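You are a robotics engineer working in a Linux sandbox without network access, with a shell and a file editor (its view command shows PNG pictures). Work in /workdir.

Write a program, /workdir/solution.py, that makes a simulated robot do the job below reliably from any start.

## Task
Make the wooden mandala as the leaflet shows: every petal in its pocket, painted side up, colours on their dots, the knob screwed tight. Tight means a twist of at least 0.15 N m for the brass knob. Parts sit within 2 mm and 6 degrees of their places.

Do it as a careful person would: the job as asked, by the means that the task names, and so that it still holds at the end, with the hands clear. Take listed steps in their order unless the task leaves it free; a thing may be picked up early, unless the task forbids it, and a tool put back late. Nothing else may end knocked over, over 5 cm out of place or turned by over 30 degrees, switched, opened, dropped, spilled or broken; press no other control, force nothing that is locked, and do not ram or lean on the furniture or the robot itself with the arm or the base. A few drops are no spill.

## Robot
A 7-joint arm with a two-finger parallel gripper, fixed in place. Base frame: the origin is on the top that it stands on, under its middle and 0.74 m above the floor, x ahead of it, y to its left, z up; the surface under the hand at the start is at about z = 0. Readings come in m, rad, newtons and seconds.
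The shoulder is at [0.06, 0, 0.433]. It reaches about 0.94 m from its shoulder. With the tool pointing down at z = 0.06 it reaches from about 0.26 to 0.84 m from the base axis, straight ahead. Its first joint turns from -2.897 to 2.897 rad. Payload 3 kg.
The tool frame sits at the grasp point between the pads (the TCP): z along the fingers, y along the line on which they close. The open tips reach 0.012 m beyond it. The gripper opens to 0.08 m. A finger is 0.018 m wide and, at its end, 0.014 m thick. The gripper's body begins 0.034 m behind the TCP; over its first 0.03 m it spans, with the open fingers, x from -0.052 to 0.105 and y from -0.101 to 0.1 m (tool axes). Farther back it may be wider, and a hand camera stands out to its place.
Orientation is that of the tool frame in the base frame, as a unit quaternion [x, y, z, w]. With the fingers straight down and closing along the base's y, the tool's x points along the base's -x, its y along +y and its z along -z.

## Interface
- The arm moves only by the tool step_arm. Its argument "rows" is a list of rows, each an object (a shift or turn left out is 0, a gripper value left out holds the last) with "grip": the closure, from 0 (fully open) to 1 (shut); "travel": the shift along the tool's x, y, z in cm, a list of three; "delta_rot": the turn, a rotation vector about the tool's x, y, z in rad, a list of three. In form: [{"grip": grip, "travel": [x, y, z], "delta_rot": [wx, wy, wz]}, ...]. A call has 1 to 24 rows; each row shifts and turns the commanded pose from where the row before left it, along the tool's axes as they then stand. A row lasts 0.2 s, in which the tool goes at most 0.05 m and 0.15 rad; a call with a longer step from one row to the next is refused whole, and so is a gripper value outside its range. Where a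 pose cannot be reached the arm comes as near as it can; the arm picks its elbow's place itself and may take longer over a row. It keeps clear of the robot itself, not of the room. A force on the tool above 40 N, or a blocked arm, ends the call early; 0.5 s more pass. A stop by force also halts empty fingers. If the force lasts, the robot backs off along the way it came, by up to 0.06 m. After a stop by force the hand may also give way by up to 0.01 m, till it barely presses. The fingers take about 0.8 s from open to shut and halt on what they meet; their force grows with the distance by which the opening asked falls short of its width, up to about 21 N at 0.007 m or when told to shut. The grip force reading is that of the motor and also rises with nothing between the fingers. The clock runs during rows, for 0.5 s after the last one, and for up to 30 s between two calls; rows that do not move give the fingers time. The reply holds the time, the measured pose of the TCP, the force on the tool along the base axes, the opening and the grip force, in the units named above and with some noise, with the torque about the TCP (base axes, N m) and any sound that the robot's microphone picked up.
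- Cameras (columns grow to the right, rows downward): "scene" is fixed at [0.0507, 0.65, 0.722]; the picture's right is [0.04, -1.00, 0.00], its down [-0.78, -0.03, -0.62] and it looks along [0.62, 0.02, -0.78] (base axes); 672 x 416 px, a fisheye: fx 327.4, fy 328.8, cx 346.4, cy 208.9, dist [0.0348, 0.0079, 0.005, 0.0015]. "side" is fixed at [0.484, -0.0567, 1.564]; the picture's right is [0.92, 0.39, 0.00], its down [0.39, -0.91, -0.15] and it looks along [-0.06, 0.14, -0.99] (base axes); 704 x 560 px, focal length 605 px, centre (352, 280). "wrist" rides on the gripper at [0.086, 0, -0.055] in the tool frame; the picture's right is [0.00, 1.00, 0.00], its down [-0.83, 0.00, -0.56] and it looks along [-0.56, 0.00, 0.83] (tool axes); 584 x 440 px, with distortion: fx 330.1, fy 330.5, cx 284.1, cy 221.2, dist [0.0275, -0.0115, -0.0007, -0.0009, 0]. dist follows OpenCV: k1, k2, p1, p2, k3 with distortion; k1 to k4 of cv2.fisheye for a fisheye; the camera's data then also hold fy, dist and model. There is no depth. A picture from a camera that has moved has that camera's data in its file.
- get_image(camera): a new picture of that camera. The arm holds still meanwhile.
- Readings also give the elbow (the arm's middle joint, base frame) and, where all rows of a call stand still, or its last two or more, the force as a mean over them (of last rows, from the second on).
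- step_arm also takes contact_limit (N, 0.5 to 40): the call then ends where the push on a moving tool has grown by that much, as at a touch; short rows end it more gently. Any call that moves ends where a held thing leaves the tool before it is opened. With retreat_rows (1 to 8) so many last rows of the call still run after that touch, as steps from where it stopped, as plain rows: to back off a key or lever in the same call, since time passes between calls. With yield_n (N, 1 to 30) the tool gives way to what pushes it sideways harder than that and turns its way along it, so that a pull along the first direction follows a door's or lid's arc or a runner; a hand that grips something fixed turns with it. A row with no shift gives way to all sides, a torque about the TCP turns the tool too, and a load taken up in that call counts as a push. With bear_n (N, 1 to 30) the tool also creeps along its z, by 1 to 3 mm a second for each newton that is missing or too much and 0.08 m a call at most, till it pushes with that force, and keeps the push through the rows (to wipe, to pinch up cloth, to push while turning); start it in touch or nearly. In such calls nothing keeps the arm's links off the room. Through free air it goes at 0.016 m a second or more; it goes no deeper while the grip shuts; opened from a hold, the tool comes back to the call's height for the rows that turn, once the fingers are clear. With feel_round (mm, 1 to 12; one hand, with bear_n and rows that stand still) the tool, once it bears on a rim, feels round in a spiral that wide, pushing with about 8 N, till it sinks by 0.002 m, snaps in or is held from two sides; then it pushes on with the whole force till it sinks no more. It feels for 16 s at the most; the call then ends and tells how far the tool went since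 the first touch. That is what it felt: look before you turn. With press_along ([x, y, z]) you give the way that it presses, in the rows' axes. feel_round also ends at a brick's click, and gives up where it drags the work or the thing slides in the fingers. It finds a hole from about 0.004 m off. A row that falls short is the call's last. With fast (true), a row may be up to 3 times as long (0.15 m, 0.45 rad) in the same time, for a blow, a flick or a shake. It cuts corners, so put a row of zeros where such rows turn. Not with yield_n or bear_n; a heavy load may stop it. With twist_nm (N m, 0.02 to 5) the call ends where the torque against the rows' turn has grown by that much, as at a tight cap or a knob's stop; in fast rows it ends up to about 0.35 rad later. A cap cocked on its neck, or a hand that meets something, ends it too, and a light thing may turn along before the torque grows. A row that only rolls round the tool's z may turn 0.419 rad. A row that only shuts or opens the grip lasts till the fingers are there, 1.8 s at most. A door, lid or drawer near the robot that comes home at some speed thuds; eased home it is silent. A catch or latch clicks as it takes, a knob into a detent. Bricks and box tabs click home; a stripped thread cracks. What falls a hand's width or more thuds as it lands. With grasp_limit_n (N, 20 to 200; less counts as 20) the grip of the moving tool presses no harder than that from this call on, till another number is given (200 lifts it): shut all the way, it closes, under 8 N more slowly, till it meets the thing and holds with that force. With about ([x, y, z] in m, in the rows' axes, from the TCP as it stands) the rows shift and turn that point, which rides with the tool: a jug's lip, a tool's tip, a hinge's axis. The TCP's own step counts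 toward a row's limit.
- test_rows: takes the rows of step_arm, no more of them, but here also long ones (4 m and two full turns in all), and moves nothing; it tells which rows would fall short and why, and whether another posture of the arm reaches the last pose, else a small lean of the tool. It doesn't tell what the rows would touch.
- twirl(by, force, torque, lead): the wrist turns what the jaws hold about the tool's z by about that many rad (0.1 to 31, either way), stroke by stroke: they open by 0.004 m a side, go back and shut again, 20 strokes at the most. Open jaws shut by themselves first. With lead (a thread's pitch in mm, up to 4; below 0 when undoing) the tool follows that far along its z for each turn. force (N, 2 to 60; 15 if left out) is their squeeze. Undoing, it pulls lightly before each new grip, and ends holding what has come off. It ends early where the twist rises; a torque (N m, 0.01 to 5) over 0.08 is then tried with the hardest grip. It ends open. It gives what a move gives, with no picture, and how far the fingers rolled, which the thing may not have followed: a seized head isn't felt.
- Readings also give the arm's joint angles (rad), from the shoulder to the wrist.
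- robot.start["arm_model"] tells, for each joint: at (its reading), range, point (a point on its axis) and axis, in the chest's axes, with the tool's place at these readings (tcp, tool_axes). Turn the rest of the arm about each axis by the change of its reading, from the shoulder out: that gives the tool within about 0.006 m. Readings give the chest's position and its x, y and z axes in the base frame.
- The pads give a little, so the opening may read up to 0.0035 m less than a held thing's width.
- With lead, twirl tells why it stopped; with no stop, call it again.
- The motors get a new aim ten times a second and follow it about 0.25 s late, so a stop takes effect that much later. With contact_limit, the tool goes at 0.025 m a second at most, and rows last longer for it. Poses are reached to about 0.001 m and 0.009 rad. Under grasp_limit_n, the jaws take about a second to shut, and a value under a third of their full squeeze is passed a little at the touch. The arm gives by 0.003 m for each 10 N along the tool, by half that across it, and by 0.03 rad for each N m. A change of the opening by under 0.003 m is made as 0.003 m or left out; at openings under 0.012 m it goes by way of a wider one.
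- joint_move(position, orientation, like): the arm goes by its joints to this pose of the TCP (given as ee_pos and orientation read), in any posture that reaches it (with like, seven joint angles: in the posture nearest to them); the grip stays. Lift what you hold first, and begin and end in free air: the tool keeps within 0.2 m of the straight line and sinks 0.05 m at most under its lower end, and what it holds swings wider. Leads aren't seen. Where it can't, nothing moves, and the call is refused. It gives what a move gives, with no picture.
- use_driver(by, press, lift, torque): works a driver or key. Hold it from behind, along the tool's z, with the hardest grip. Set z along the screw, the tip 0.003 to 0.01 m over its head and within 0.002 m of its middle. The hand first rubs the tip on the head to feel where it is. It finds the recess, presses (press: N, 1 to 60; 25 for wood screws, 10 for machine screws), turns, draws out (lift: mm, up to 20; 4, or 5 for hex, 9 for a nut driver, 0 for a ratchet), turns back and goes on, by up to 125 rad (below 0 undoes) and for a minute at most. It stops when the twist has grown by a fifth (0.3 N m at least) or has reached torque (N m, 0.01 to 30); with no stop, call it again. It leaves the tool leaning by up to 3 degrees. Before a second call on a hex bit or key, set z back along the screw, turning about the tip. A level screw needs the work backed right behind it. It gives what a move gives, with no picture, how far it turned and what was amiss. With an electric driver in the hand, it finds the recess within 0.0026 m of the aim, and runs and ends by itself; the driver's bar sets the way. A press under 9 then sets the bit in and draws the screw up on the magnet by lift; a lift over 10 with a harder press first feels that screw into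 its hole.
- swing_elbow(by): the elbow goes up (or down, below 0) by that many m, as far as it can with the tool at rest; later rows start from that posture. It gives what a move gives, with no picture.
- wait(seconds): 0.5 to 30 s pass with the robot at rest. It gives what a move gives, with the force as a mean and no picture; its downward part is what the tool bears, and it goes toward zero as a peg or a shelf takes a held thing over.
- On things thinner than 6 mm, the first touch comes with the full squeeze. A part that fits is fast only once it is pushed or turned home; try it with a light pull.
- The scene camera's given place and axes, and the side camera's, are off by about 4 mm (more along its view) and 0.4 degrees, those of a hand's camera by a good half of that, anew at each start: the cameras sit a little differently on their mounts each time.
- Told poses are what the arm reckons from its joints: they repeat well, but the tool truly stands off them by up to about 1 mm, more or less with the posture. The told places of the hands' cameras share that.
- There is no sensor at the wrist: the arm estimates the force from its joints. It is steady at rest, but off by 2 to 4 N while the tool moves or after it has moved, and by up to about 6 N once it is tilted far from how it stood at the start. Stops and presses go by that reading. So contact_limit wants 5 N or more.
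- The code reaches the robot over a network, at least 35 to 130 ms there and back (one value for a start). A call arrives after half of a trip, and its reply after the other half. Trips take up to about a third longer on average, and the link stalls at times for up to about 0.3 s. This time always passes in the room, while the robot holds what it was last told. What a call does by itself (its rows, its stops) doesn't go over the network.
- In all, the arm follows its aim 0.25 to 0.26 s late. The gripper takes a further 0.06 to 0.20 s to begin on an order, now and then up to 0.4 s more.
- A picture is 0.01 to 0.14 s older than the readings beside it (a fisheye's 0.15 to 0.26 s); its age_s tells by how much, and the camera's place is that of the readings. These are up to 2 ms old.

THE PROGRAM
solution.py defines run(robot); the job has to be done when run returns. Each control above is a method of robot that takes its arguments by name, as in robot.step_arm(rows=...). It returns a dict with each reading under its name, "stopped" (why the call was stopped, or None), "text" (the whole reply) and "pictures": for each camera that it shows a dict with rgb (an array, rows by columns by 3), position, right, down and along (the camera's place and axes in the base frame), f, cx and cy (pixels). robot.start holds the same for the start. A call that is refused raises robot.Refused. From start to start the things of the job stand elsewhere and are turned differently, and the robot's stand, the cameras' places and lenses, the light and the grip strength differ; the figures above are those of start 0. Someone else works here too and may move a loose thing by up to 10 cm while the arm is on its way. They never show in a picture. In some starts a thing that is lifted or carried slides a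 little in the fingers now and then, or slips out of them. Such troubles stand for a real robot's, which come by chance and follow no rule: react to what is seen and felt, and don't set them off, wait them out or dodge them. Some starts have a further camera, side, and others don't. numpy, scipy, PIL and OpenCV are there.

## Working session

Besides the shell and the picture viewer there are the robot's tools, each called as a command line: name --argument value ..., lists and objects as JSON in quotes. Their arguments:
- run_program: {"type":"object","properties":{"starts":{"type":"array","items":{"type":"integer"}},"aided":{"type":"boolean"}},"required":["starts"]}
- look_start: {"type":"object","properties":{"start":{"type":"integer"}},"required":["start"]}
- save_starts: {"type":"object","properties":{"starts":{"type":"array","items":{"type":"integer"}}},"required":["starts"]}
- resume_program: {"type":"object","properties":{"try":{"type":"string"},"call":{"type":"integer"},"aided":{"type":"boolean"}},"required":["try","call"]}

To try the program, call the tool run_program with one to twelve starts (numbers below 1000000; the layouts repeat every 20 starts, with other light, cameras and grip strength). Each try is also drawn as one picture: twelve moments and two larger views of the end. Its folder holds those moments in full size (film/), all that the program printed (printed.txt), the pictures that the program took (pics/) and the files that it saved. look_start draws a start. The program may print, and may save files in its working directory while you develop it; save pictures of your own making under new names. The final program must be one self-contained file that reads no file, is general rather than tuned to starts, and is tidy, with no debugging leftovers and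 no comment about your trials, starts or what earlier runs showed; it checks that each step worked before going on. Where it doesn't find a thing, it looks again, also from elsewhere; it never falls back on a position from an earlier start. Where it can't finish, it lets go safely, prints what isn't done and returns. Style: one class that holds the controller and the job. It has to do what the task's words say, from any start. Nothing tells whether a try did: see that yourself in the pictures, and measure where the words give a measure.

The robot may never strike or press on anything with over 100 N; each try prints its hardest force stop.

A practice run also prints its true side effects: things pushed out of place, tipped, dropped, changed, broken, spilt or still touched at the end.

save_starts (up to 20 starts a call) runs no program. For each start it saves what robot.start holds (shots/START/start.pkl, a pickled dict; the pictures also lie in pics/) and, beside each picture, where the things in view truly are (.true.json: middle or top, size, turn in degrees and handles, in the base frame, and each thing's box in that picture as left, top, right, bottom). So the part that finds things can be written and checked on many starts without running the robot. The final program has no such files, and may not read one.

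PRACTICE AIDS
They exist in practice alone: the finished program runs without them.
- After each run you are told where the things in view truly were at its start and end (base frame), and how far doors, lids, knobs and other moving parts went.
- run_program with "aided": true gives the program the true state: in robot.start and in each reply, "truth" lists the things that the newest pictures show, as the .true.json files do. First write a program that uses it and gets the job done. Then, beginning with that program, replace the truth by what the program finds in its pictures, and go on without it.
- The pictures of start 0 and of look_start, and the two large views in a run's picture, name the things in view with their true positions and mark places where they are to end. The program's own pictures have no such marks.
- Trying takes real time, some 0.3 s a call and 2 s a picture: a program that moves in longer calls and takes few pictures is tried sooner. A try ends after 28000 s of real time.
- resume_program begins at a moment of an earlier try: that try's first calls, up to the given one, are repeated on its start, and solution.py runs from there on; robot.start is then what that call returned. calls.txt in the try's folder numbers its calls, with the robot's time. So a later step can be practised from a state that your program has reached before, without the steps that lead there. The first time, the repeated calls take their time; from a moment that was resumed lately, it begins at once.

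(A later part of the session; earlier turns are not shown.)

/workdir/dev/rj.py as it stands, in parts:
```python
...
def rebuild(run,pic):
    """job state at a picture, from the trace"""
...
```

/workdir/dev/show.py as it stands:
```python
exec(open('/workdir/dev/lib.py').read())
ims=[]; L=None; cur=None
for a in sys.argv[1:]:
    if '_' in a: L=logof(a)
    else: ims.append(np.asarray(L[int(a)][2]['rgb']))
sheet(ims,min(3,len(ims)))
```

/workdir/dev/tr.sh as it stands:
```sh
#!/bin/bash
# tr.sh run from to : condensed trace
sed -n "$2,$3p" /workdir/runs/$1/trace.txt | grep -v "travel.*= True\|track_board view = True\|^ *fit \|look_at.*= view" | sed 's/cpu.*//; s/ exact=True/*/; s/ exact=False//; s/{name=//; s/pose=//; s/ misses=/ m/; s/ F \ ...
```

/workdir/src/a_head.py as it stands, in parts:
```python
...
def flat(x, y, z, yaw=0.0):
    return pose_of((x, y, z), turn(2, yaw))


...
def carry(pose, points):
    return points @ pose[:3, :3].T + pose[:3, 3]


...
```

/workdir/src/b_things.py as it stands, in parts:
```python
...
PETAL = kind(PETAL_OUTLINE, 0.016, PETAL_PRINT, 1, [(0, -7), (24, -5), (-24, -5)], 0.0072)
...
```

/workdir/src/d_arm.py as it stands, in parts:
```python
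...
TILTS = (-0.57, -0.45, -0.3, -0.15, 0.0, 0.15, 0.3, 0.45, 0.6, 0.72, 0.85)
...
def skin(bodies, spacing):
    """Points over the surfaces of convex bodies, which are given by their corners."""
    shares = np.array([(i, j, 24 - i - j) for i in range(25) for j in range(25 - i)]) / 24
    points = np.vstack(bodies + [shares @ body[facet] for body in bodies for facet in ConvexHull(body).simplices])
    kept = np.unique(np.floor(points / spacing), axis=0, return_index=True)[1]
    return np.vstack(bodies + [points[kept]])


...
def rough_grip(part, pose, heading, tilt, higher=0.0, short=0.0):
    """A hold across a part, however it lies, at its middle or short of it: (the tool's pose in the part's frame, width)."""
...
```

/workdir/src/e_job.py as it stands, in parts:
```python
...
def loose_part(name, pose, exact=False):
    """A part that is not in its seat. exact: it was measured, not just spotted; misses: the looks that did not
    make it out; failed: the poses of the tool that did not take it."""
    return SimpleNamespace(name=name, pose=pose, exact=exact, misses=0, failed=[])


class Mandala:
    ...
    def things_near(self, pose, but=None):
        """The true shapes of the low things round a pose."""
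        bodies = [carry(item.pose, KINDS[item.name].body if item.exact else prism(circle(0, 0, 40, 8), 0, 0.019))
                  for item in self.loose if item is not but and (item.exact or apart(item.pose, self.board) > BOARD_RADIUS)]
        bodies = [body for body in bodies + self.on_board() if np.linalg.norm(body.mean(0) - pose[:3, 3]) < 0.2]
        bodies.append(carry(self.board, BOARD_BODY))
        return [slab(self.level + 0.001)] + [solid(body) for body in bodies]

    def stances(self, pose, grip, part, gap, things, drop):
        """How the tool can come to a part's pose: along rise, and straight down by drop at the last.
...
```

run_program --starts '[221,229,230,222,225,226,227,228,231,232]' --aided true

```text
start 221: the program ran to its end; ended at 1439 s after 819 calls; force stops 0; side effects: none; picture: runs/038_start221/film.png
truly, at the start (base frame, m): red petal middle [0.356, 0.252, 0.008], turned -171.0 degrees; orange petal middle [0.271, -0.237, 0.008], turned -178.0 degrees; yellow petal middle [0.269, 0.303, 0.008], turned 108.0 degrees; green petal middle [0.371, -0.223, 0.008], turned 21.0 degrees; blue petal middle [0.472, 0.279, 0.008], turned -171.0 degrees; purple petal middle [0.276, -0.315, 0.008], turned -31.0 degrees; pink petal middle [0.382, 0.159, 0.008], turned -158.0 degrees; dotted petal middle [0.213, 0.194, 0.01], turned 80.0 degrees; dotted petal middle [0.408, -0.44, 0.01], turned 167.0 degrees; dotted petal middle [0.118, 0.34, 0.01], turned 128.0 degrees; dotted petal middle [0.126, -0.283, 0.01], turned -6.0 degrees; dotted petal middle [0.431, 0.352, 0.01], turned 141.0 degrees; dotted petal middle [0.44, -0.361, 0.01], turned -98.0 degrees; dotted petal middle [0.274, 0.196, 0.01], turned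 -169.0 degrees; scalloped disc middle [0.531, -0.364, 0.006], turned 60.0 degrees; brass knob middle [0.179, -0.226, 0.009], turned 123.0 degrees
truly, at the end (base frame, m): red petal middle [0.403, -0.029, 0.025], turned 0.0 degrees; orange petal middle [0.366, -0.107, 0.025], turned -51.0 degrees; yellow petal middle [0.281, -0.127, 0.025], turned -103.0 degrees; green petal middle [0.213, -0.072, 0.025], turned -154.0 degrees; blue petal middle [0.213, 0.014, 0.025], turned 155.0 degrees; purple petal middle [0.281, 0.068, 0.025], turned 103.0 degrees; pink petal middle [0.366, 0.049, 0.025], turned 51.0 degrees; dotted petal middle [0.255, -0.029, 0.027], turned -180.0 degrees; dotted petal middle [0.315, -0.077, 0.027], turned -78.0 degrees; dotted petal middle [0.273, -0.067, 0.027], turned -129.0 degrees; dotted petal middle [0.273, 0.009, 0.027], turned 129.0 degrees; dotted petal middle [0.347, -0.008, 0.027], turned 26.0 degrees; dotted petal middle [0.314, 0.018, 0.027], turned 77.0 degrees; dotted petal middle [0.347, -0.05, 0.027], turned -26.0 degrees; scalloped disc middle [0.303, -0.029, 0.042], turned 145.0 degrees; brass knob middle [0.303, -0.029, 0.057], turned -30.0 degrees
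The mandala is done.

start 229: the program ran to its end; ended at 1166 s after 671 calls; force stops 0; side effects: none; picture: runs/038_start229/film.png
truly, at the start (base frame, m): red petal middle [0.294, 0.53, 0.008], turned 99.0 degrees; orange petal middle [0.306, -0.198, 0.008], turned -21.0 degrees; yellow petal middle [0.521, 0.494, 0.008], turned -52.0 degrees; green petal middle [0.425, -0.013, 0.008], turned -4.0 degrees; blue petal middle [0.219, 0.401, 0.008], turned -125.0 degrees; purple petal middle [0.219, -0.091, 0.008], turned -24.0 degrees; pink petal middle [0.09, 0.43, 0.008], turned -75.0 degrees; dotted petal middle [0.351, 0.624, 0.01], turned 149.0 degrees; dotted petal middle [0.442, -0.213, 0.01], turned -61.0 degrees; dotted petal middle [0.42, 0.353, 0.01], turned 158.0 degrees; dotted petal middle [0.345, -0.022, 0.01], turned -75.0 degrees; dotted petal middle [0.112, 0.527, 0.01], turned -41.0 degrees; dotted petal middle [0.26, -0.008, 0.01], turned 7.0 degrees; dotted petal middle [0.393, 0.483, 0.01], turned 76.0 degrees; scalloped disc middle [0.343, -0.285, 0.006], turned -154.0 degrees; brass knob middle [0.539, -0.123, 0.009], turned 107.0 degrees
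truly, at the end (base frame, m): red petal middle [0.403, 0.169, 0.025], turned 0.0 degrees; orange petal middle [0.364, 0.091, 0.025], turned -51.0 degrees; yellow petal middle [0.28, 0.071, 0.025], turned -103.0 degrees; green petal middle [0.212, 0.126, 0.025], turned -155.0 degrees; blue petal middle [0.212, 0.214, 0.025], turned 154.0 degrees; purple petal middle [0.281, 0.268, 0.025], turned 103.0 degrees; pink petal middle [0.365, 0.248, 0.025], turned 52.0 degrees; dotted petal middle [0.313, 0.122, 0.027], turned -77.0 degrees; dotted petal middle [0.346, 0.148, 0.027], turned -26.0 degrees; dotted petal middle [0.254, 0.17, 0.027], turned -180.0 degrees; dotted petal middle [0.271, 0.131, 0.027], turned -129.0 degrees; dotted petal middle [0.347, 0.19, 0.027], turned 26.0 degrees; dotted petal middle [0.272, 0.208, 0.027], turned 128.0 degrees; dotted petal middle [0.313, 0.217, 0.027], turned 77.0 degrees; scalloped disc middle [0.302, 0.169, 0.042], turned -90.0 degrees; brass knob middle [0.302, 0.17, 0.057], turned -63.0 degrees
The mandala is done.

start 230: the program ran to its end; ended at 1624 s after 1001 calls; force stops 0; side effects: none; picture: runs/038_start230/film.png
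truly, at the start (base frame, m): red petal middle [0.545, -0.162, 0.008], turned 112.0 degrees; orange petal middle [-0.158, -0.432, 0.008], turned -91.0 degrees; yellow petal middle [0.776, -0.343, 0.008], turned 4.0 degrees; green petal middle [0.017, -0.39, 0.008], turned -172.0 degrees; blue petal middle [0.534, -0.404, 0.008], turned -161.0 degrees; purple petal middle [0.09, -0.204, 0.008], turned -93.0 degrees; pink petal middle [0.318, -0.092, 0.008], turned 8.0 degrees; dotted petal middle [0.549, -0.033, 0.01], turned -40.0 degrees; dotted petal middle [0.058, -0.557, 0.01], turned 82.0 degrees; dotted petal middle [0.602, -0.266, 0.01], turned 77.0 degrees; dotted petal middle [0.008, -0.187, 0.01], turned -87.0 degrees; dotted petal middle [0.515, -0.34, 0.01], turned -14.0 degrees; dotted petal middle [0.124, -0.328, 0.01], turned 138.0 degrees; dotted petal middle [0.727, -0.093, 0.01], turned 66.0 degrees; scalloped disc middle [-0.016, -0.484, 0.006], turned 95.0 degrees; brass knob middle [0.084, -0.406, 0.009], turned 12.0 degrees
truly, at the end (base frame, m): red petal middle [0.319, -0.402, 0.025], turned -90.0 degrees; orange petal middle [0.241, -0.364, 0.025], turned -141.0 degrees; yellow petal middle [0.222, -0.279, 0.025], turned 167.0 degrees; green petal middle [0.276, -0.211, 0.025], turned 116.0 degrees; blue petal middle [0.364, -0.212, 0.025], turned 64.0 degrees; purple petal middle [0.418, -0.28, 0.025], turned 13.0 degrees; pink petal middle [0.398, -0.364, 0.025], turned -39.0 degrees; dotted petal middle [0.299, -0.346, 0.027], turned -115.0 degrees; dotted petal middle [0.341, -0.346, 0.027], turned -64.0 degrees; dotted petal middle [0.358, -0.271, 0.027], turned 40.0 degrees; dotted petal middle [0.32, -0.253, 0.027], turned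 90.0 degrees; dotted petal middle [0.272, -0.313, 0.027], turned -167.0 degrees; dotted petal middle [0.281, -0.272, 0.027], turned 142.0 degrees; dotted petal middle [0.367, -0.313, 0.027], turned -12.0 degrees; scalloped disc middle [0.32, -0.303, 0.042], turned 154.0 degrees; brass knob middle [0.224, -0.367, 0.042], turned 26.0 degrees
Not done; still to be fitted: knob

start 222: the program ran to its end; ended at 1846 s after 969 calls; force stops 0; side effects: none; picture: runs/038_start222/film.png
truly, at the start (base frame, m): red petal middle [0.374, 0.018, 0.008], turned -143.0 degrees; orange petal middle [0.013, -0.203, 0.008], turned -134.0 degrees; yellow petal middle [0.654, -0.11, 0.008], turned -102.0 degrees; green petal middle [0.181, -0.288, 0.008], turned -65.0 degrees; blue petal middle [0.715, -0.45, 0.008], turned -115.0 degrees; purple petal middle [0.185, 0.0, 0.008], turned -108.0 degrees; pink petal middle [0.743, -0.13, 0.008], turned 13.0 degrees; dotted petal middle [0.716, 0.017, 0.01], turned -4.0 degrees; dotted petal middle [0.161, -0.13, 0.01], turned -52.0 degrees; dotted petal middle [0.848, -0.155, 0.01], turned -16.0 degrees; dotted petal middle [0.101, -0.221, 0.01], turned 133.0 degrees; dotted petal middle [0.846, -0.283, 0.01], turned -128.0 degrees; dotted petal middle [0.002, -0.441, 0.01], turned -86.0 degrees; dotted petal middle [0.565, -0.217, 0.01], turned -29.0 degrees; scalloped disc middle [-0.051, -0.308, 0.006], turned -161.0 degrees; brass knob middle [0.091, -0.456, 0.009], turned 141.0 degrees
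truly, at the end (base frame, m): red petal middle [0.37, -0.302, 0.025], turned -90.0 degrees; orange petal middle [0.291, -0.264, 0.025], turned -141.0 degrees; yellow petal middle [0.272, -0.18, 0.025], turned 167.0 degrees; green petal middle [0.327, -0.112, 0.025], turned 116.0 degrees; blue petal middle [0.414, -0.112, 0.025], turned 64.0 degrees; purple petal middle [0.144, -0.003, 0.008], turned -158.0 degrees; pink petal middle [0.448, -0.264, 0.025], turned -38.0 degrees; dotted petal middle [0.716, 0.017, 0.01], turned -4.0 degrees; dotted petal middle [0.161, -0.13, 0.01], turned -52.0 degrees; dotted petal middle [0.848, -0.155, 0.01], turned -16.0 degrees; dotted petal middle [0.101, -0.221, 0.01], turned 133.0 degrees; dotted petal middle [0.846, -0.283, 0.01], turned -128.0 degrees; dotted petal middle [0.002, -0.441, 0.01], turned -86.0 degrees; dotted petal middle [0.565, -0.217, 0.01], turned -29.0 degrees; scalloped disc middle [-0.051, -0.308, 0.006], turned -161.0 degrees; brass knob middle [0.091, -0.456, 0.009], turned 141.0 degrees
Not done; still to be fitted: purple, dotted, dotted, dotted, dotted, dotted, dotted, dotted, disc, knob

start 225: the program ran to its end; ended at 1279 s after 731 calls; force stops 0; side effects: none; picture: runs/038_start225/film.png
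truly, at the start (base frame, m): red petal middle [0.338, 0.402, 0.008], turned -25.0 degrees; orange petal middle [0.228, -0.043, 0.008], turned -115.0 degrees; yellow petal middle [0.601, 0.448, 0.008], turned 82.0 degrees; green petal middle [0.327, -0.038, 0.008], turned -5.0 degrees; blue petal middle [0.214, 0.624, 0.008], turned -89.0 degrees; purple petal middle [0.567, -0.109, 0.008], turned -157.0 degrees; pink petal middle [0.355, 0.566, 0.008], turned 103.0 degrees; dotted petal middle [0.245, 0.542, 0.01], turned 16.0 degrees; dotted petal middle [0.314, -0.15, 0.01], turned 138.0 degrees; dotted petal middle [0.232, 0.449, 0.01], turned 35.0 degrees; dotted petal middle [0.178, -0.195, 0.01], turned 18.0 degrees; dotted petal middle [0.485, 0.527, 0.01], turned -130.0 degrees; dotted petal middle [0.404, -0.102, 0.01], turned -98.0 degrees; dotted petal middle [0.356, 0.485, 0.01], turned 77.0 degrees; scalloped disc middle [0.382, -0.259, 0.006], turned -99.0 degrees; brass knob middle [0.493, -0.201, 0.009], turned 149.0 degrees
truly, at the end (base frame, m): red petal middle [0.403, 0.169, 0.025], turned 0.0 degrees; orange petal middle [0.365, 0.09, 0.025], turned -51.0 degrees; yellow petal middle [0.281, 0.072, 0.025], turned -103.0 degrees; green petal middle [0.212, 0.125, 0.025], turned -154.0 degrees; blue petal middle [0.213, 0.213, 0.025], turned 154.0 degrees; purple petal middle [0.281, 0.267, 0.025], turned 103.0 degrees; pink petal middle [0.366, 0.247, 0.025], turned 51.0 degrees; dotted petal middle [0.273, 0.131, 0.027], turned -129.0 degrees; dotted petal middle [0.255, 0.169, 0.027], turned -180.0 degrees; dotted petal middle [0.314, 0.217, 0.027], turned 77.0 degrees; dotted petal middle [0.273, 0.207, 0.027], turned 129.0 degrees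; dotted petal middle [0.313, 0.122, 0.027], turned -78.0 degrees; dotted petal middle [0.347, 0.19, 0.027], turned 26.0 degrees; dotted petal middle [0.347, 0.148, 0.027], turned -25.0 degrees; scalloped disc middle [0.303, 0.169, 0.042], turned -141.0 degrees; brass knob middle [0.303, 0.169, 0.057], turned 174.0 degrees
The mandala is done.

start 226: the program ran to its end; ended at 1376 s after 874 calls; force stops 0; side effects: none; picture: runs/038_start226/film.png
truly, at the start (base frame, m): red petal middle [0.406, 0.04, 0.008], turned -36.0 degrees; orange petal middle [0.214, -0.61, 0.008], turned -11.0 degrees; yellow petal middle [0.399, -0.167, 0.008], turned -8.0 degrees; green petal middle [0.12, -0.435, 0.008], turned -42.0 degrees; blue petal middle [0.578, -0.195, 0.008], turned -83.0 degrees; purple petal middle [-0.018, -0.317, 0.008], turned -67.0 degrees; pink petal middle [0.496, 0.082, 0.008], turned -101.0 degrees; dotted petal middle [0.358, 0.133, 0.01], turned 88.0 degrees; dotted petal middle [0.044, -0.382, 0.01], turned 153.0 degrees; dotted petal middle [0.534, -0.111, 0.01], turned -21.0 degrees; dotted petal middle [-0.117, -0.241, 0.01], turned -32.0 degrees; dotted petal middle [0.214, 0.023, 0.01], turned 14.0 degrees; dotted petal middle [0.029, -0.687, 0.01], turned -113.0 degrees; dotted petal middle [0.377, -0.064, 0.01], turned 73.0 degrees; scalloped disc middle [0.018, -0.584, 0.006], turned 43.0 degrees; brass knob middle [0.041, -0.51, 0.009], turned 117.0 degrees
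truly, at the end (base frame, m): red petal middle [0.263, -0.306, 0.025], turned -45.0 degrees; orange petal middle [0.182, -0.335, 0.025], turned -96.0 degrees; yellow petal middle [0.108, -0.288, 0.025], turned -148.0 degrees; green petal middle [0.097, -0.202, 0.025], turned 160.0 degrees; blue petal middle [0.159, -0.14, 0.025], turned 109.0 degrees; purple petal middle [0.245, -0.149, 0.025], turned 58.0 degrees; pink petal middle [0.292, -0.223, 0.025], turned 6.0 degrees; dotted petal middle [0.198, -0.186, 0.027], turned 84.0 degrees; dotted petal middle [0.238, -0.251, 0.027], turned -19.0 degrees; dotted petal middle [0.166, -0.276, 0.027], turned -122.0 degrees; dotted petal middle [0.208, -0.281, 0.027], turned -71.0 degrees; dotted petal middle [0.234, -0.209, 0.027], turned 32.0 degrees; dotted petal middle [0.144, -0.24, 0.027], turned -174.0 degrees; dotted petal middle [0.158, -0.2, 0.027], turned 135.0 degrees; scalloped disc middle [0.18, -0.44, 0.006], turned -135.0 degrees; brass knob middle [0.041, -0.51, 0.009], turned 117.0 degrees
Not done; still to be fitted: disc, knob

start 227: the program ran to its end; ended at 1378 s after 848 calls; force stops 0; side effects: none; picture: runs/038_start227/film.png
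truly, at the start (base frame, m): red petal middle [0.022, 0.313, 0.008], turned -177.0 degrees; orange petal middle [0.304, -0.367, 0.008], turned -156.0 degrees; yellow petal middle [0.149, 0.37, 0.008], turned -3.0 degrees; green petal middle [0.404, -0.128, 0.008], turned -1.0 degrees; blue petal middle [0.381, 0.259, 0.008], turned -1.0 degrees; purple petal middle [0.114, -0.176, 0.008], turned 15.0 degrees; pink petal middle [0.536, 0.378, 0.008], turned 33.0 degrees; dotted petal middle [0.44, 0.336, 0.01], turned 10.0 degrees; dotted petal middle [0.214, -0.146, 0.01], turned 35.0 degrees; dotted petal middle [0.454, 0.511, 0.01], turned -11.0 degrees; dotted petal middle [0.423, -0.204, 0.01], turned -26.0 degrees; dotted petal middle [0.247, 0.261, 0.01], turned -97.0 degrees; dotted petal middle [0.328, -0.153, 0.01], turned 111.0 degrees; dotted petal middle [0.303, 0.39, 0.01], turned 160.0 degrees; scalloped disc middle [0.581, -0.336, 0.006], turned 105.0 degrees; brass knob middle [0.508, -0.184, 0.009], turned -172.0 degrees
truly, at the end (base frame, m): red petal middle [0.402, 0.07, 0.025], turned 0.0 degrees; orange petal middle [0.365, -0.008, 0.025], turned -51.0 degrees; yellow petal middle [0.28, -0.028, 0.025], turned -103.0 degrees; green petal middle [0.212, 0.027, 0.025], turned -155.0 degrees; blue petal middle [0.211, 0.113, 0.025], turned 154.0 degrees; purple petal middle [0.28, 0.168, 0.025], turned 103.0 degrees; pink petal middle [0.364, 0.148, 0.025], turned 52.0 degrees; dotted petal middle [0.253, 0.07, 0.027], turned -180.0 degrees; dotted petal middle [0.346, 0.092, 0.027], turned 26.0 degrees; dotted petal middle [0.346, 0.049, 0.027], turned -26.0 degrees; dotted petal middle [0.313, 0.118, 0.027], turned 77.0 degrees; dotted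 petal middle [0.272, 0.032, 0.027], turned -129.0 degrees; dotted petal middle [0.271, 0.108, 0.027], turned 129.0 degrees; dotted petal middle [0.313, 0.022, 0.027], turned -77.0 degrees; scalloped disc middle [0.302, 0.07, 0.042], turned -116.0 degrees; brass knob middle [0.361, 0.006, 0.042], turned 147.0 degrees
Not done; still to be fitted: knob

start 228: the program ran to its end; ended at 1007 s after 625 calls; force stops 0; side effects: none; picture: runs/038_start228/film.png
truly, at the start (base frame, m): red petal middle [0.502, 0.436, 0.008], turned -122.0 degrees; orange petal middle [0.231, -0.034, 0.008], turned -172.0 degrees; yellow petal middle [0.397, 0.575, 0.008], turned 169.0 degrees; green petal middle [0.369, -0.16, 0.008], turned -65.0 degrees; blue petal middle [0.269, 0.372, 0.008], turned -111.0 degrees; purple petal middle [0.225, -0.108, 0.008], turned -16.0 degrees; pink petal middle [0.216, 0.635, 0.008], turned 87.0 degrees; dotted petal middle [0.146, 0.396, 0.01], turned 114.0 degrees; dotted petal middle [0.351, -0.058, 0.01], turned 113.0 degrees; dotted petal middle [0.256, 0.522, 0.01], turned -78.0 degrees; dotted petal middle [0.404, 0.366, 0.01], turned 112.0 degrees; dotted petal middle [0.538, -0.109, 0.01], turned -115.0 degrees; dotted petal middle [0.047, 0.502, 0.01], turned -81.0 degrees; scalloped disc middle [0.468, -0.226, 0.006], turned -12.0 degrees; brass knob middle [0.424, -0.079, 0.009], turned -97.0 degrees; leaflet middle [0.571, 0.17, 0.133], turned -90.0 degrees
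truly, at the end (base frame, m): red petal middle [0.402, 0.17, 0.025], turned 0.0 degrees; orange petal middle [0.364, 0.093, 0.025], turned -52.0 degrees; yellow petal middle [0.278, 0.074, 0.025], turned -103.0 degrees; green petal middle [0.21, 0.128, 0.025], turned -154.0 degrees; blue petal middle [0.211, 0.215, 0.025], turned 154.0 degrees; purple petal middle [0.279, 0.269, 0.025], turned 103.0 degrees; pink petal middle [0.364, 0.249, 0.025], turned 51.0 degrees; dotted petal middle [0.253, 0.171, 0.027], turned 180.0 degrees; dotted petal middle [0.313, 0.218, 0.027], turned 77.0 degrees; dotted petal middle [0.271, 0.133, 0.027], turned -129.0 degrees; dotted petal middle [0.312, 0.124, 0.027], turned -77.0 degrees; dotted petal middle [0.345, 0.192, 0.027], turned 25.0 degrees; dotted petal middle [0.345, 0.15, 0.027], turned -25.0 degrees; dotted petal middle [0.27, 0.209, 0.027], turned 128.0 degrees; scalloped disc middle [0.301, 0.172, 0.042], turned 90.0 degrees; brass knob middle [0.301, 0.171, 0.057], turned 25.0 degrees
The mandala is done.

start 231: the program ran to its end; ended at 1547 s after 867 calls; force stops 0; side effects: none; picture: runs/038_start231/film.png
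truly, at the start (base frame, m): red petal middle [0.219, 0.298, 0.008], turned -137.0 degrees; orange petal middle [0.547, -0.221, 0.008], turned 52.0 degrees; yellow petal middle [0.1, 0.257, 0.008], turned -96.0 degrees; green petal middle [0.355, -0.122, 0.008], turned -106.0 degrees; blue petal middle [0.506, 0.367, 0.008], turned 133.0 degrees; purple petal middle [0.076, -0.148, 0.008], turned 30.0 degrees; pink petal middle [0.322, 0.296, 0.008], turned -10.0 degrees; dotted petal middle [0.407, 0.386, 0.01], turned -106.0 degrees; dotted petal middle [0.256, -0.16, 0.01], turned 13.0 degrees; dotted petal middle [0.286, 0.473, 0.01], turned 96.0 degrees; dotted petal middle [0.222, -0.292, 0.01], turned 29.0 degrees; dotted petal middle [0.236, 0.438, 0.01], turned 105.0 degrees; dotted petal middle [0.348, -0.198, 0.01], turned -22.0 degrees; dotted petal middle [0.153, 0.497, 0.01], turned -93.0 degrees; scalloped disc middle [0.401, -0.299, 0.006], turned 93.0 degrees; brass knob middle [0.311, -0.298, 0.009], turned 168.0 degrees
truly, at the end (base frame, m): red petal middle [0.401, 0.069, 0.025], turned 0.0 degrees; orange petal middle [0.363, -0.009, 0.025], turned -52.0 degrees; yellow petal middle [0.278, -0.028, 0.025], turned -103.0 degrees; green petal middle [0.21, 0.027, 0.025], turned -155.0 degrees; blue petal middle [0.211, 0.114, 0.025], turned 154.0 degrees; purple petal middle [0.279, 0.167, 0.025], turned 102.0 degrees; pink petal middle [0.364, 0.148, 0.025], turned 51.0 degrees; dotted petal middle [0.311, 0.022, 0.027], turned -78.0 degrees; dotted petal middle [0.271, 0.108, 0.027], turned 128.0 degrees; dotted petal middle [0.344, 0.048, 0.027], turned -26.0 degrees; dotted petal middle [0.27, 0.032, 0.027], turned -129.0 degrees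; dotted petal middle [0.252, 0.07, 0.027], turned 180.0 degrees; dotted petal middle [0.345, 0.091, 0.027], turned 26.0 degrees; dotted petal middle [0.312, 0.118, 0.027], turned 77.0 degrees; scalloped disc middle [0.301, 0.069, 0.042], turned -39.0 degrees; brass knob middle [0.301, 0.07, 0.057], turned -130.0 degrees
The mandala is done.

start 232: the program ran to its end; ended at 1606 s after 979 calls; force stops 0; side effects: none; picture: runs/038_start232/film.png
truly, at the start (base frame, m): red petal middle [0.36, 0.235, 0.008], turned 134.0 degrees; orange petal middle [0.113, -0.578, 0.008], turned 129.0 degrees; yellow petal middle [0.594, 0.003, 0.008], turned -127.0 degrees; green petal middle [0.136, -0.474, 0.008], turned 20.0 degrees; blue petal middle [0.495, -0.05, 0.008], turned -53.0 degrees; purple petal middle [-0.055, -0.199, 0.008], turned -51.0 degrees; pink petal middle [0.309, 0.104, 0.008], turned 34.0 degrees; dotted petal middle [0.444, -0.076, 0.01], turned -41.0 degrees; dotted petal middle [0.111, -0.28, 0.01], turned -171.0 degrees; dotted petal middle [0.453, 0.072, 0.01], turned 125.0 degrees; dotted petal middle [-0.113, -0.319, 0.01], turned -46.0 degrees; dotted petal middle [0.381, 0.059, 0.01], turned 21.0 degrees; dotted petal middle [-0.007, -0.367, 0.01], turned -44.0 degrees; dotted petal middle [0.647, -0.156, 0.01], turned -87.0 degrees; scalloped disc middle [0.195, -0.387, 0.006], turned 45.0 degrees; brass knob middle [-0.003, -0.438, 0.009], turned -163.0 degrees
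truly, at the end (base frame, m): red petal middle [0.334, -0.245, 0.025], turned -45.0 degrees; orange petal middle [0.252, -0.273, 0.025], turned -97.0 degrees; yellow petal middle [0.178, -0.227, 0.025], turned -148.0 degrees; green petal middle [0.168, -0.14, 0.025], turned 160.0 degrees; blue petal middle [0.23, -0.079, 0.025], turned 110.0 degrees; purple petal middle [0.317, -0.089, 0.025], turned 58.0 degrees; pink petal middle [0.363, -0.162, 0.025], turned 7.0 degrees; dotted petal middle [0.279, -0.22, 0.027], turned -71.0 degrees; dotted petal middle [0.269, -0.125, 0.027], turned 84.0 degrees; dotted petal middle [0.214, -0.179, 0.027], turned -174.0 degrees; dotted petal middle [0.228, -0.138, 0.027], turned 136.0 degrees; dotted petal middle [0.309, -0.189, 0.027], turned -19.0 degrees; dotted petal middle [0.305, -0.148, 0.027], turned 32.0 degrees; dotted petal middle [0.238, -0.215, 0.027], turned -122.0 degrees; scalloped disc middle [0.263, -0.174, 0.042], turned 148.0 degrees; brass knob middle [0.239, -0.265, 0.042], turned 144.0 degrees
Not done; still to be fitted: knob
```

```bash
cd /workdir; grep -n DROP runs/038_*/trace.txt | sed 's/runs.038_start//; s/.trace.txt//; s/  */ /g; s/\.0//g' | tr '\n' ';' ; echo; n=$(grep -n "> fit purple" runs/038_start222/trace.txt | head -1 | cut -d: -f1); W=150 dev/tr.sh 038_start222 $n $((n+110)) | head -40
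```

```text
221:335: DROP dotted r 0.118 [];221:410: DROP dotted r 0.115 [];221:1021: DROP disc r 0.132 [];221:1177: DROP knob r 021 [([-1, -23, 57], 2)];222:117: DROP yellow r 06 [([52, 11, 31], 0)];225:75: DROP green r 096 [([-89, -46, 31], 5)];225:460: DROP dotted r 0.137 [([10, 134, 33], 0)];225:517: DROP dotted r 0.124 [([52, 109, 33], 0)];225:746: DROP disc r 0.135 [];225:911: DROP knob r 081 [([69, -50, 39], 45)];226:78: DROP green r 0.122 [([-34, -121, 31], 0)];226:380: DROP dotted r 06 [([5, 49, 31], 32)];226:426: DROP dotted r 075 [([-6, 40, 35], 105)];226:1139: DROP disc r 0.136 [];227:249: DROP pink r 087 [([62, 84, 29], 9)];227:527: DROP dotted r 041 [([-44, -3, 33], 0)];227:716: DROP disc r 039 [([36, -14, 42], 0)];227:792: DROP knob r 086 [([59, -64, 42], 0)];228:183: DROP orange r 0.105 [([47, -110, 31], 0)];228:436: DROP dotted r 065 [([51, 36, 33], 0)];228:492: DROP dotted r 029 [([-16, -30, 33], 0)];228:828: DROP disc r 085 [([64, -64, 39], 0)];228:886: DROP knob r 0.142 [];229:105: DROP yellow r 0.128 [([109, 60, 31], 0)];229:437: DROP dotted r 0.109 [([25, 102, 37], 40)];229:694: DROP disc r 076 [([52, -62, 39], 0)];229:757: DROP knob r 0.123 [([145, -72, 9], 180)];230:362: DROP dotted r 064 [([39, 33, 32], 59)];230:424: DROP dotted r 056 [([-54, 12, 37], 90)];230:1196: DROP disc r 061 [([-44, -48, 42], 5)];230:1252: DROP knob r 0.115 [([-96, -64, 42], 0)];231:541: DROP dotted r 06 [([-37, -52, 34], 144)];231:649: DROP dotted r 09 [];231:1247: DROP disc r 094 [([87, -54, 38], 17)];231:1308: DROP knob r 066 [([62, -27, 45], 0)];232:218: DROP pink r 0.14 [([111, 106, 19], 49)];232:418: DROP dotted r 0.129 [];232:577: DROP dotted r 065 [([-32, -45, 31], 20)];232:960: DROP disc r 016 [([-6, -18, 55], 30)];232:1091: DROP knob r 09 [([-24, -91, 42], 0)];
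> fit purple @233.0
> locate purple @233.0
p36 - note_parts view purple False = None dotted(548,-214) dotted(717,10) dotted(839,-153) blue(718,-445) dotted(841,-293) disc(-52,-309) knob(90,-453
< locate = purple <184.5 -1.0 -0.2 y-107.4 l0.0>* m0}  
- next_step purple <184.5 -1.0 -0.2 y-107.4 l0.0>* m0} = None  
> relay purple <184.5 -1.0 -0.2 y-107.4 l0.0>* m0} @237.3
> pick_up purple <184.5 -1.0 -0.2 y-107.4 l0.0>* m0} {cost=5.286 grip=<-1.4 0.5 22.2 y-72.6 l131.3> width=0.06056 opening=0.07356 pose=<369.2 23.9 1.8
REFUSED joint_move it found no way there
 nothing moved
REFUSED joint_move it found no way there
 nothing moved
REFUSED joint_move it found no way there
 nothing moved
p37 - confirm purple <184.6 -0.7 -0.2 y-107.5 l0.0>* m0} view = True  
shut 0.0 30.8
< pick_up = False  
< relay = None  
> locate purple @256.4
p38 - note_parts view purple False = None dotted(548,-214) dotted(717,10) dotted(839,-153) blue(718,-445) dotted(841,-293) disc(-52,-309) knob(90,-453
< locate = purple <144.1 -3.3 -0.2 y-157.5 l0.0>* m0}  
- next_step purple <144.1 -3.3 -0.2 y-157.5 l0.0>* m0} = None  
> relay purple <144.1 -3.3 -0.2 y-157.5 l0.0>* m0} @258.9
< relay = None  
> locate purple @258.9
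p39 - note_parts view purple False = None dotted(548,-214) dotted(717,10) dotted(839,-153) blue(718,-445) dotted(841,-293) disc(-52,-309) knob(90,-453
< locate = purple <143.7 -2.4 -0.2 y-157.7 l0.0>* m1}  
- next_step purple <143.7 -2.4 -0.2 y-157.7 l0.0>* m1} = None  
> relay purple <143.7 -2.4 -0.2 y-157.7 l0.0>* m1} @264.7
< relay = None  
> locate purple @264.7
p40 - note_parts view purple False = None dotted(548,-214) dotted(717,10) dotted(839,-153) blue(718,-445) dotted(841,-293) disc(-52,-309) knob(90,-453
< locate = purple <144.0 -2.5 -0.2 y-157.7 l0.0>* m2}  
- next_step purple <144.0 -2.5 -0.2 y-157.7 l0.0>* m2} = None  
> relay purple <144.0 -2.5 -0.2 y-157.7 l0.0>* m2} @267.6
< relay = None  
> locate purple @267.6
> survey purple @267.6
p41 - note_stray view view purple = None  
- note_parts view purple True = None dotted(548,-214) dotted(717,10) dotted(839,-153) blue(718,-445) dotted(841,-293) disc(-52,-309) knob(90,-453) dot
< survey = None  
```

```bash
cd /workdir; for r in runs/*start{2,22,42,102,122,222}; do [ -f $r/trace.txt ] && { echo $r; grep -A14 "> relay {name=purple" $r/trace.txt | grep "pick_up\|shut" | head -3 | cut -c1-260; }; done 2>/dev/null; cd dev; python show.py 038_start222 36 37 38
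```

```text
runs/018_start42
    > pick_up {name=purple pose=<185.5 -0.8 0.1 y-107.5 l0.0> exact=True misses=0} {cost=3.62 grip=<-0.0 0.0 18.0 y-90.0 l138.7> width=0.0604 opening=0.0734 pose=<369.1 24.9 0.2 y-62.5 l0.0> rise=[0.    0.    0.052] fall=[0.    0.    0.052]} @216.4
    > pick_up {name=purple pose=<185.5 -0.8 0.1 y-107.5 l0.0> exact=True misses=0} {cost=4.344 grip=<-0.0 0.0 17.7 y90.0 l154.2> width=0.0604 opening=0.0734 pose=<369.1 24.9 0.2 y-62.5 l0.0> rise=[0.    0.    0.052] fall=[0.    0.    0.052]} @236.0
        shut 0.0602 32.6
runs/029_start102
    > pick_up {name=purple pose=<184.6 -0.2 -0.0 y-107.5 l0.0> exact=True misses=0} {cost=3.941 grip=<-0.2 -0.2 17.5 y-93.5 l138.7> width=0.06089 opening=0.07389 pose=<368.1 24.1 2.0 y-62.5 l0.0> rise=[0.    0.    0.052] fall=[0.    0.    0.052]} @211.8
    > pick_up {name=purple pose=<184.6 -0.2 -0.0 y-107.5 l0.0> exact=True misses=0} {cost=4.653 grip=<-2.1 0.4 17.5 y-63.5 l138.7> width=0.05843 opening=0.07143 pose=<368.1 24.1 2.0 y-62.5 l0.0> rise=[0.    0.    0.052] fall=[0.    0.    0.052]} @231.5
    > pick_up {name=purple pose=<184.6 -0.2 -0.0 y-107.5 l0.0> exact=True misses=0} {cost=4.967 grip=<-0.9 0.4 17.2 y101.5 l154.2> width=0.06114 opening=0.07414 pose=<368.1 24.1 2.0 y-62.5 l0.0> rise=[0.    0.    0.052] fall=[0.    0.    0.052]} @249.0
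runs/030_start102
runs/031_start102
runs/032_start122
    > pick_up {name=purple pose=<185.7 -0.8 -0.5 y-107.6 l0.0> exact=True misses=0} {cost=4.835 grip=<-0.2 0.2 17.2 y93.6 l154.2> width=0.06089 opening=0.07389 pose=<369.7 23.4 1.5 y-62.6 l0.0> rise=[ 0.025 -0.006  0.042] fall=[0.    0.    0.052]} @196.2
        shut 0.0602 42.6
    < pick_up = True <7.2 0.2 15.3 y93.3 l154.0> cpu 0.3
runs/033_start122
runs/038_start222
    > pick_up {name=purple pose=<184.5 -1.0 -0.2 y-107.4 l0.0> exact=True misses=0} {cost=5.286 grip=<-1.4 0.5 22.2 y-72.6 l131.3> width=0.06056 opening=0.07356 pose=<369.2 23.9 1.8 y-62.4 l0.0> rise=[0.    0.    0.052] fall=[0.    0.    0.052]} @237.3
        shut 0.0 30.8
    < pick_up = False  cpu 0.1
```

View /workdir/v/a.png

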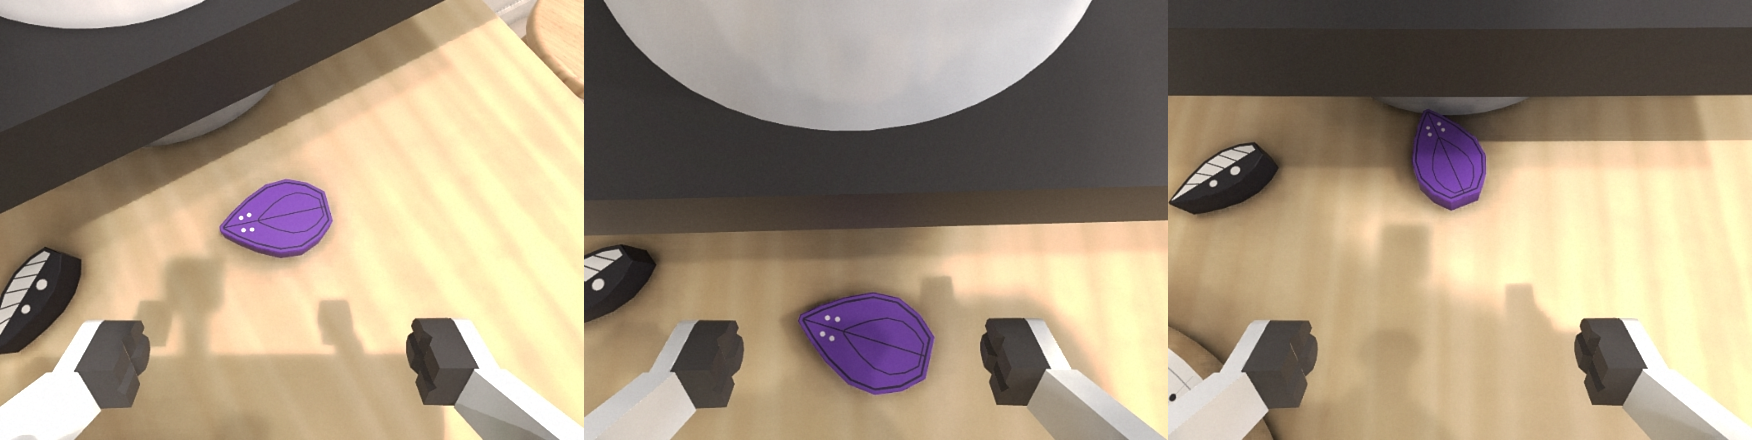

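```bash
cd /workdir/dev; export OMP_NUM_THREADS=1 OPENBLAS_NUM_THREADS=1; cat p1.py | head -40; cat > g1.py <<'E'
from rj import *
import collections
j,v,t=rebuild('038_start222',36)
j.loose=[loose_part('dotted',flat(.161,-.13,0,np.radians(-52)),True)]
P=skin([PETAL.body],0.0015)
def miss(grip,width,m=0.0025):
    q=carry(np.linalg.inv(grip),P); k=(np.abs(q[:,0])<.009-m)&(q[:,2]<.012-m)&(q[:,2]>-.008)
    return width-np.ptp(q[k,1]) if k.any() else 1
for x in (.1865,.1845,.1825):
    item=loose_part('purple',flat(x,-.001,j.level,np.radians(-107.5)),True); things=j.things_near(item.pose,item); print('x',x); R=[]
    for heading in np.arange(-21,7,3):
      for flip in (0,180):
        for tilt in TILTS+(0.95,1.05,-.51):
          for higher in (0,.0025,.005):
            for short in (0,.003,.006):
                if abs(tilt)<.25: continue
                grip,width=rough_grip(PETAL,item.pose,np.radians(heading+flip),tilt,higher,short)
                s=j.stances(item.pose,grip,PETAL,width+.005,things,.003)
                if s: R.append((round(miss(grip,width)*1e3,1),int(heading+flip),tilt,higher,short,round(float(s.cost.min()),1)))
    R.sort(key=lambda r:r[0]*3+r[5]); print(len(R)); [print('  ',*r) for r in R[:9]]
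E
time python g1.py
```

```text
from lib import *
# offline planning check on all layouts, with true poses and a fake arm
LAY=pickle.load(open('layouts.pkl','rb')); NAME=lambda t:t['name'].split()[0 if 'petal' in t['name'] else 1]
class Fake:
    Refused=KeyError
    def __init__(s): s.start=s.make(np.array([0,0,0,2.2,0,.9,0.]),.08); s.moves=0
    def make(s,q,gap):
        T=tool_at(q); s.q=q; s.gap=gap; return {'ee_pos':T[:3,3],'orientation':Rotation.from_matrix(T[:3,:3]).as_quat(),'joint angles':q,'finger_gap':gap,'stopped':None}
    def joint_move(s,position,orientation,like): s.moves+=1; s.top=max(getattr(s,'top',0),position[2]); return s.make(np.array(like),s.gap)
    def step_arm(s,rows,**k): return s.make(s.q,.08*(1-rows[0]['grip']) if 'grip' in rows[0] else s.gap)
def addl(j,name,pose,exact): j.loose.append(loose_part(name,pose,exact)); return j.loose[-1]
def setup(n):
    r=Fake(); j=Mandala(r); B,L=LAY[n]; j.board=flat(*B[:2,3],0,yaw_of(L)-np.pi/7); j.table=pose=L
    fences = [((1, 0, 0), TABLE_BACK), ((0, 1, 0), TABLE_SIDE), ((0, -1, 0), TABLE_SIDE)]
    j.walls = j.walls + [solid(carry(pose, SHEET))] + [np.array([np.r_[-pose[:3, :3] @ way, pose[:3, :3] @ way @ pose[:3, 3] + far]], np.float32) for way, far in fences]
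    places=[(c,2*k+1,OUTER_SEAT,POCKET_FLOOR) for k,c in enumerate('red pink purple blue green yellow orange'.split())]+[('dotted',2*k,INNER_SEAT,POCKET_FLOOR) for k in range(7)]+[('disc',0,0,HUB_TOP),('knob',0,0,.048)]
    j.seats=[SimpleNamespace(name=name, pose=flat(0, 0, 0, k * np.pi / POCKETS) @ flat(radius, 0, z), filled=False) for name,k,radius,z in places]
    for t in truth(n): addl(j,NAME(t),flat(*t['centre'][:2],0,np.radians(t['yaw'])),True)
    return r,j
def go(j,r,item,plan):
    j.set_gap(plan.opening); r.moves=0; ok1=j.travel(plan.start); m1=r.moves; r.moves=0; r.top=0
    j.held=SimpleNamespace(name=item.name,pose=np.linalg.inv(plan.grip),gap=plan.width); j.set_gap(plan.width); j.loose=[o for o in j.loose if o is not item]
    ok2=j.travel(plan.end); j.held=None
    return f'{np.pi-lean_of(plan.grip):.2f}'+('' if ok1 else ' NOWAY1')+('' if ok2 else ' NOWAY2')+(f' h{r.top:.2f}' if r.top>.14 else '')
if __name__=='__main__':
  for n in map(int,sys.argv[1:]):
    r,j=setup(n); out=[]; t0=time.time()
    for step in LEAFLET_STEPS:
        for name in j.missing(step):
            item=min([i for i in j.loose if i.name==name],key=lambda i:apart(i.pose,j.tool))
            plan=j.next_step(item); s=name[:3]+' '
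            if plan is None:
                res=[]; j.pick_up=lambda item,plan:res.append(plan); j.relay(item)
                if not res: out.append(s+f'IMPOSSIBLE{item.pose[:2,3]}'); j.loose=[o for o in j.loose if o is not item]; continue
                s+='RELAY '+go(j,r,item,res[0])+' > '; item=addl(j,name,res[0].pose,True); plan=j.next_step(item)
            s+=go(j,r,item,plan); plan.seat.filled=True
            if s[4:]!='0.00': out.append(s)
    print(n,f'{time.time()-t0:.0f}s',' | '.join(out),flush=True)
x 0.1865
316
   -0.0 -21 0.85 0.005 0.006 0.8
   -0.0 -18 0.85 0.005 0.006 0.8
   0.0 -18 0.85 0.005 0.003 0.9
   0.0 -9 0.85 0.005 0 0.9
   -0.0 -6 0.85 0.005 0 0.9
   -0.0 159 -0.45 0 0.006 1.1
   -0.0 162 -0.45 0 0.006 1.1
   -0.0 162 -0.45 0.0025 0.006 1.1
   -0.0 162 -0.45 0.005 0.006 1.1
x 0.1845
293
   -0.0 -21 0.85 0.005 0.006 0.9
   -0.0 -18 0.85 0.005 0.006 0.9
   -0.0 174 -0.45 0 0.003 1.2
   -0.0 174 -0.45 0.0025 0.003 1.2
   -0.0 174 -0.45 0.005 0.003 1.2
   -0.0 180 -0.45 0 0 1.2
   -0.0 180 -0.45 0.0025 0 1.2
   -0.0 180 -0.45 0.005 0 1.2
   -0.0 159 -0.51 0 0.006 1.3
x 0.1825
263
   -0.0 162 -0.45 0 0.006 1.3
   -0.0 159 -0.51 0 0.006 1.4
   -0.0 159 -0.51 0.0025 0.006 1.4
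   -0.0 159 -0.51 0.005 0.006 1.4
   -0.0 162 -0.45 0 0.003 1.4
   0.0 162 -0.45 0.0025 0.003 1.4
   -0.0 162 -0.45 0.0025 0.006 1.4
   -0.0 162 -0.45 0.005 0.006 1.4
   -0.0 162 -0.51 0 0.006 1.4
real	0m11.960s
user	0m11.416s
sys	0m0.492s
```

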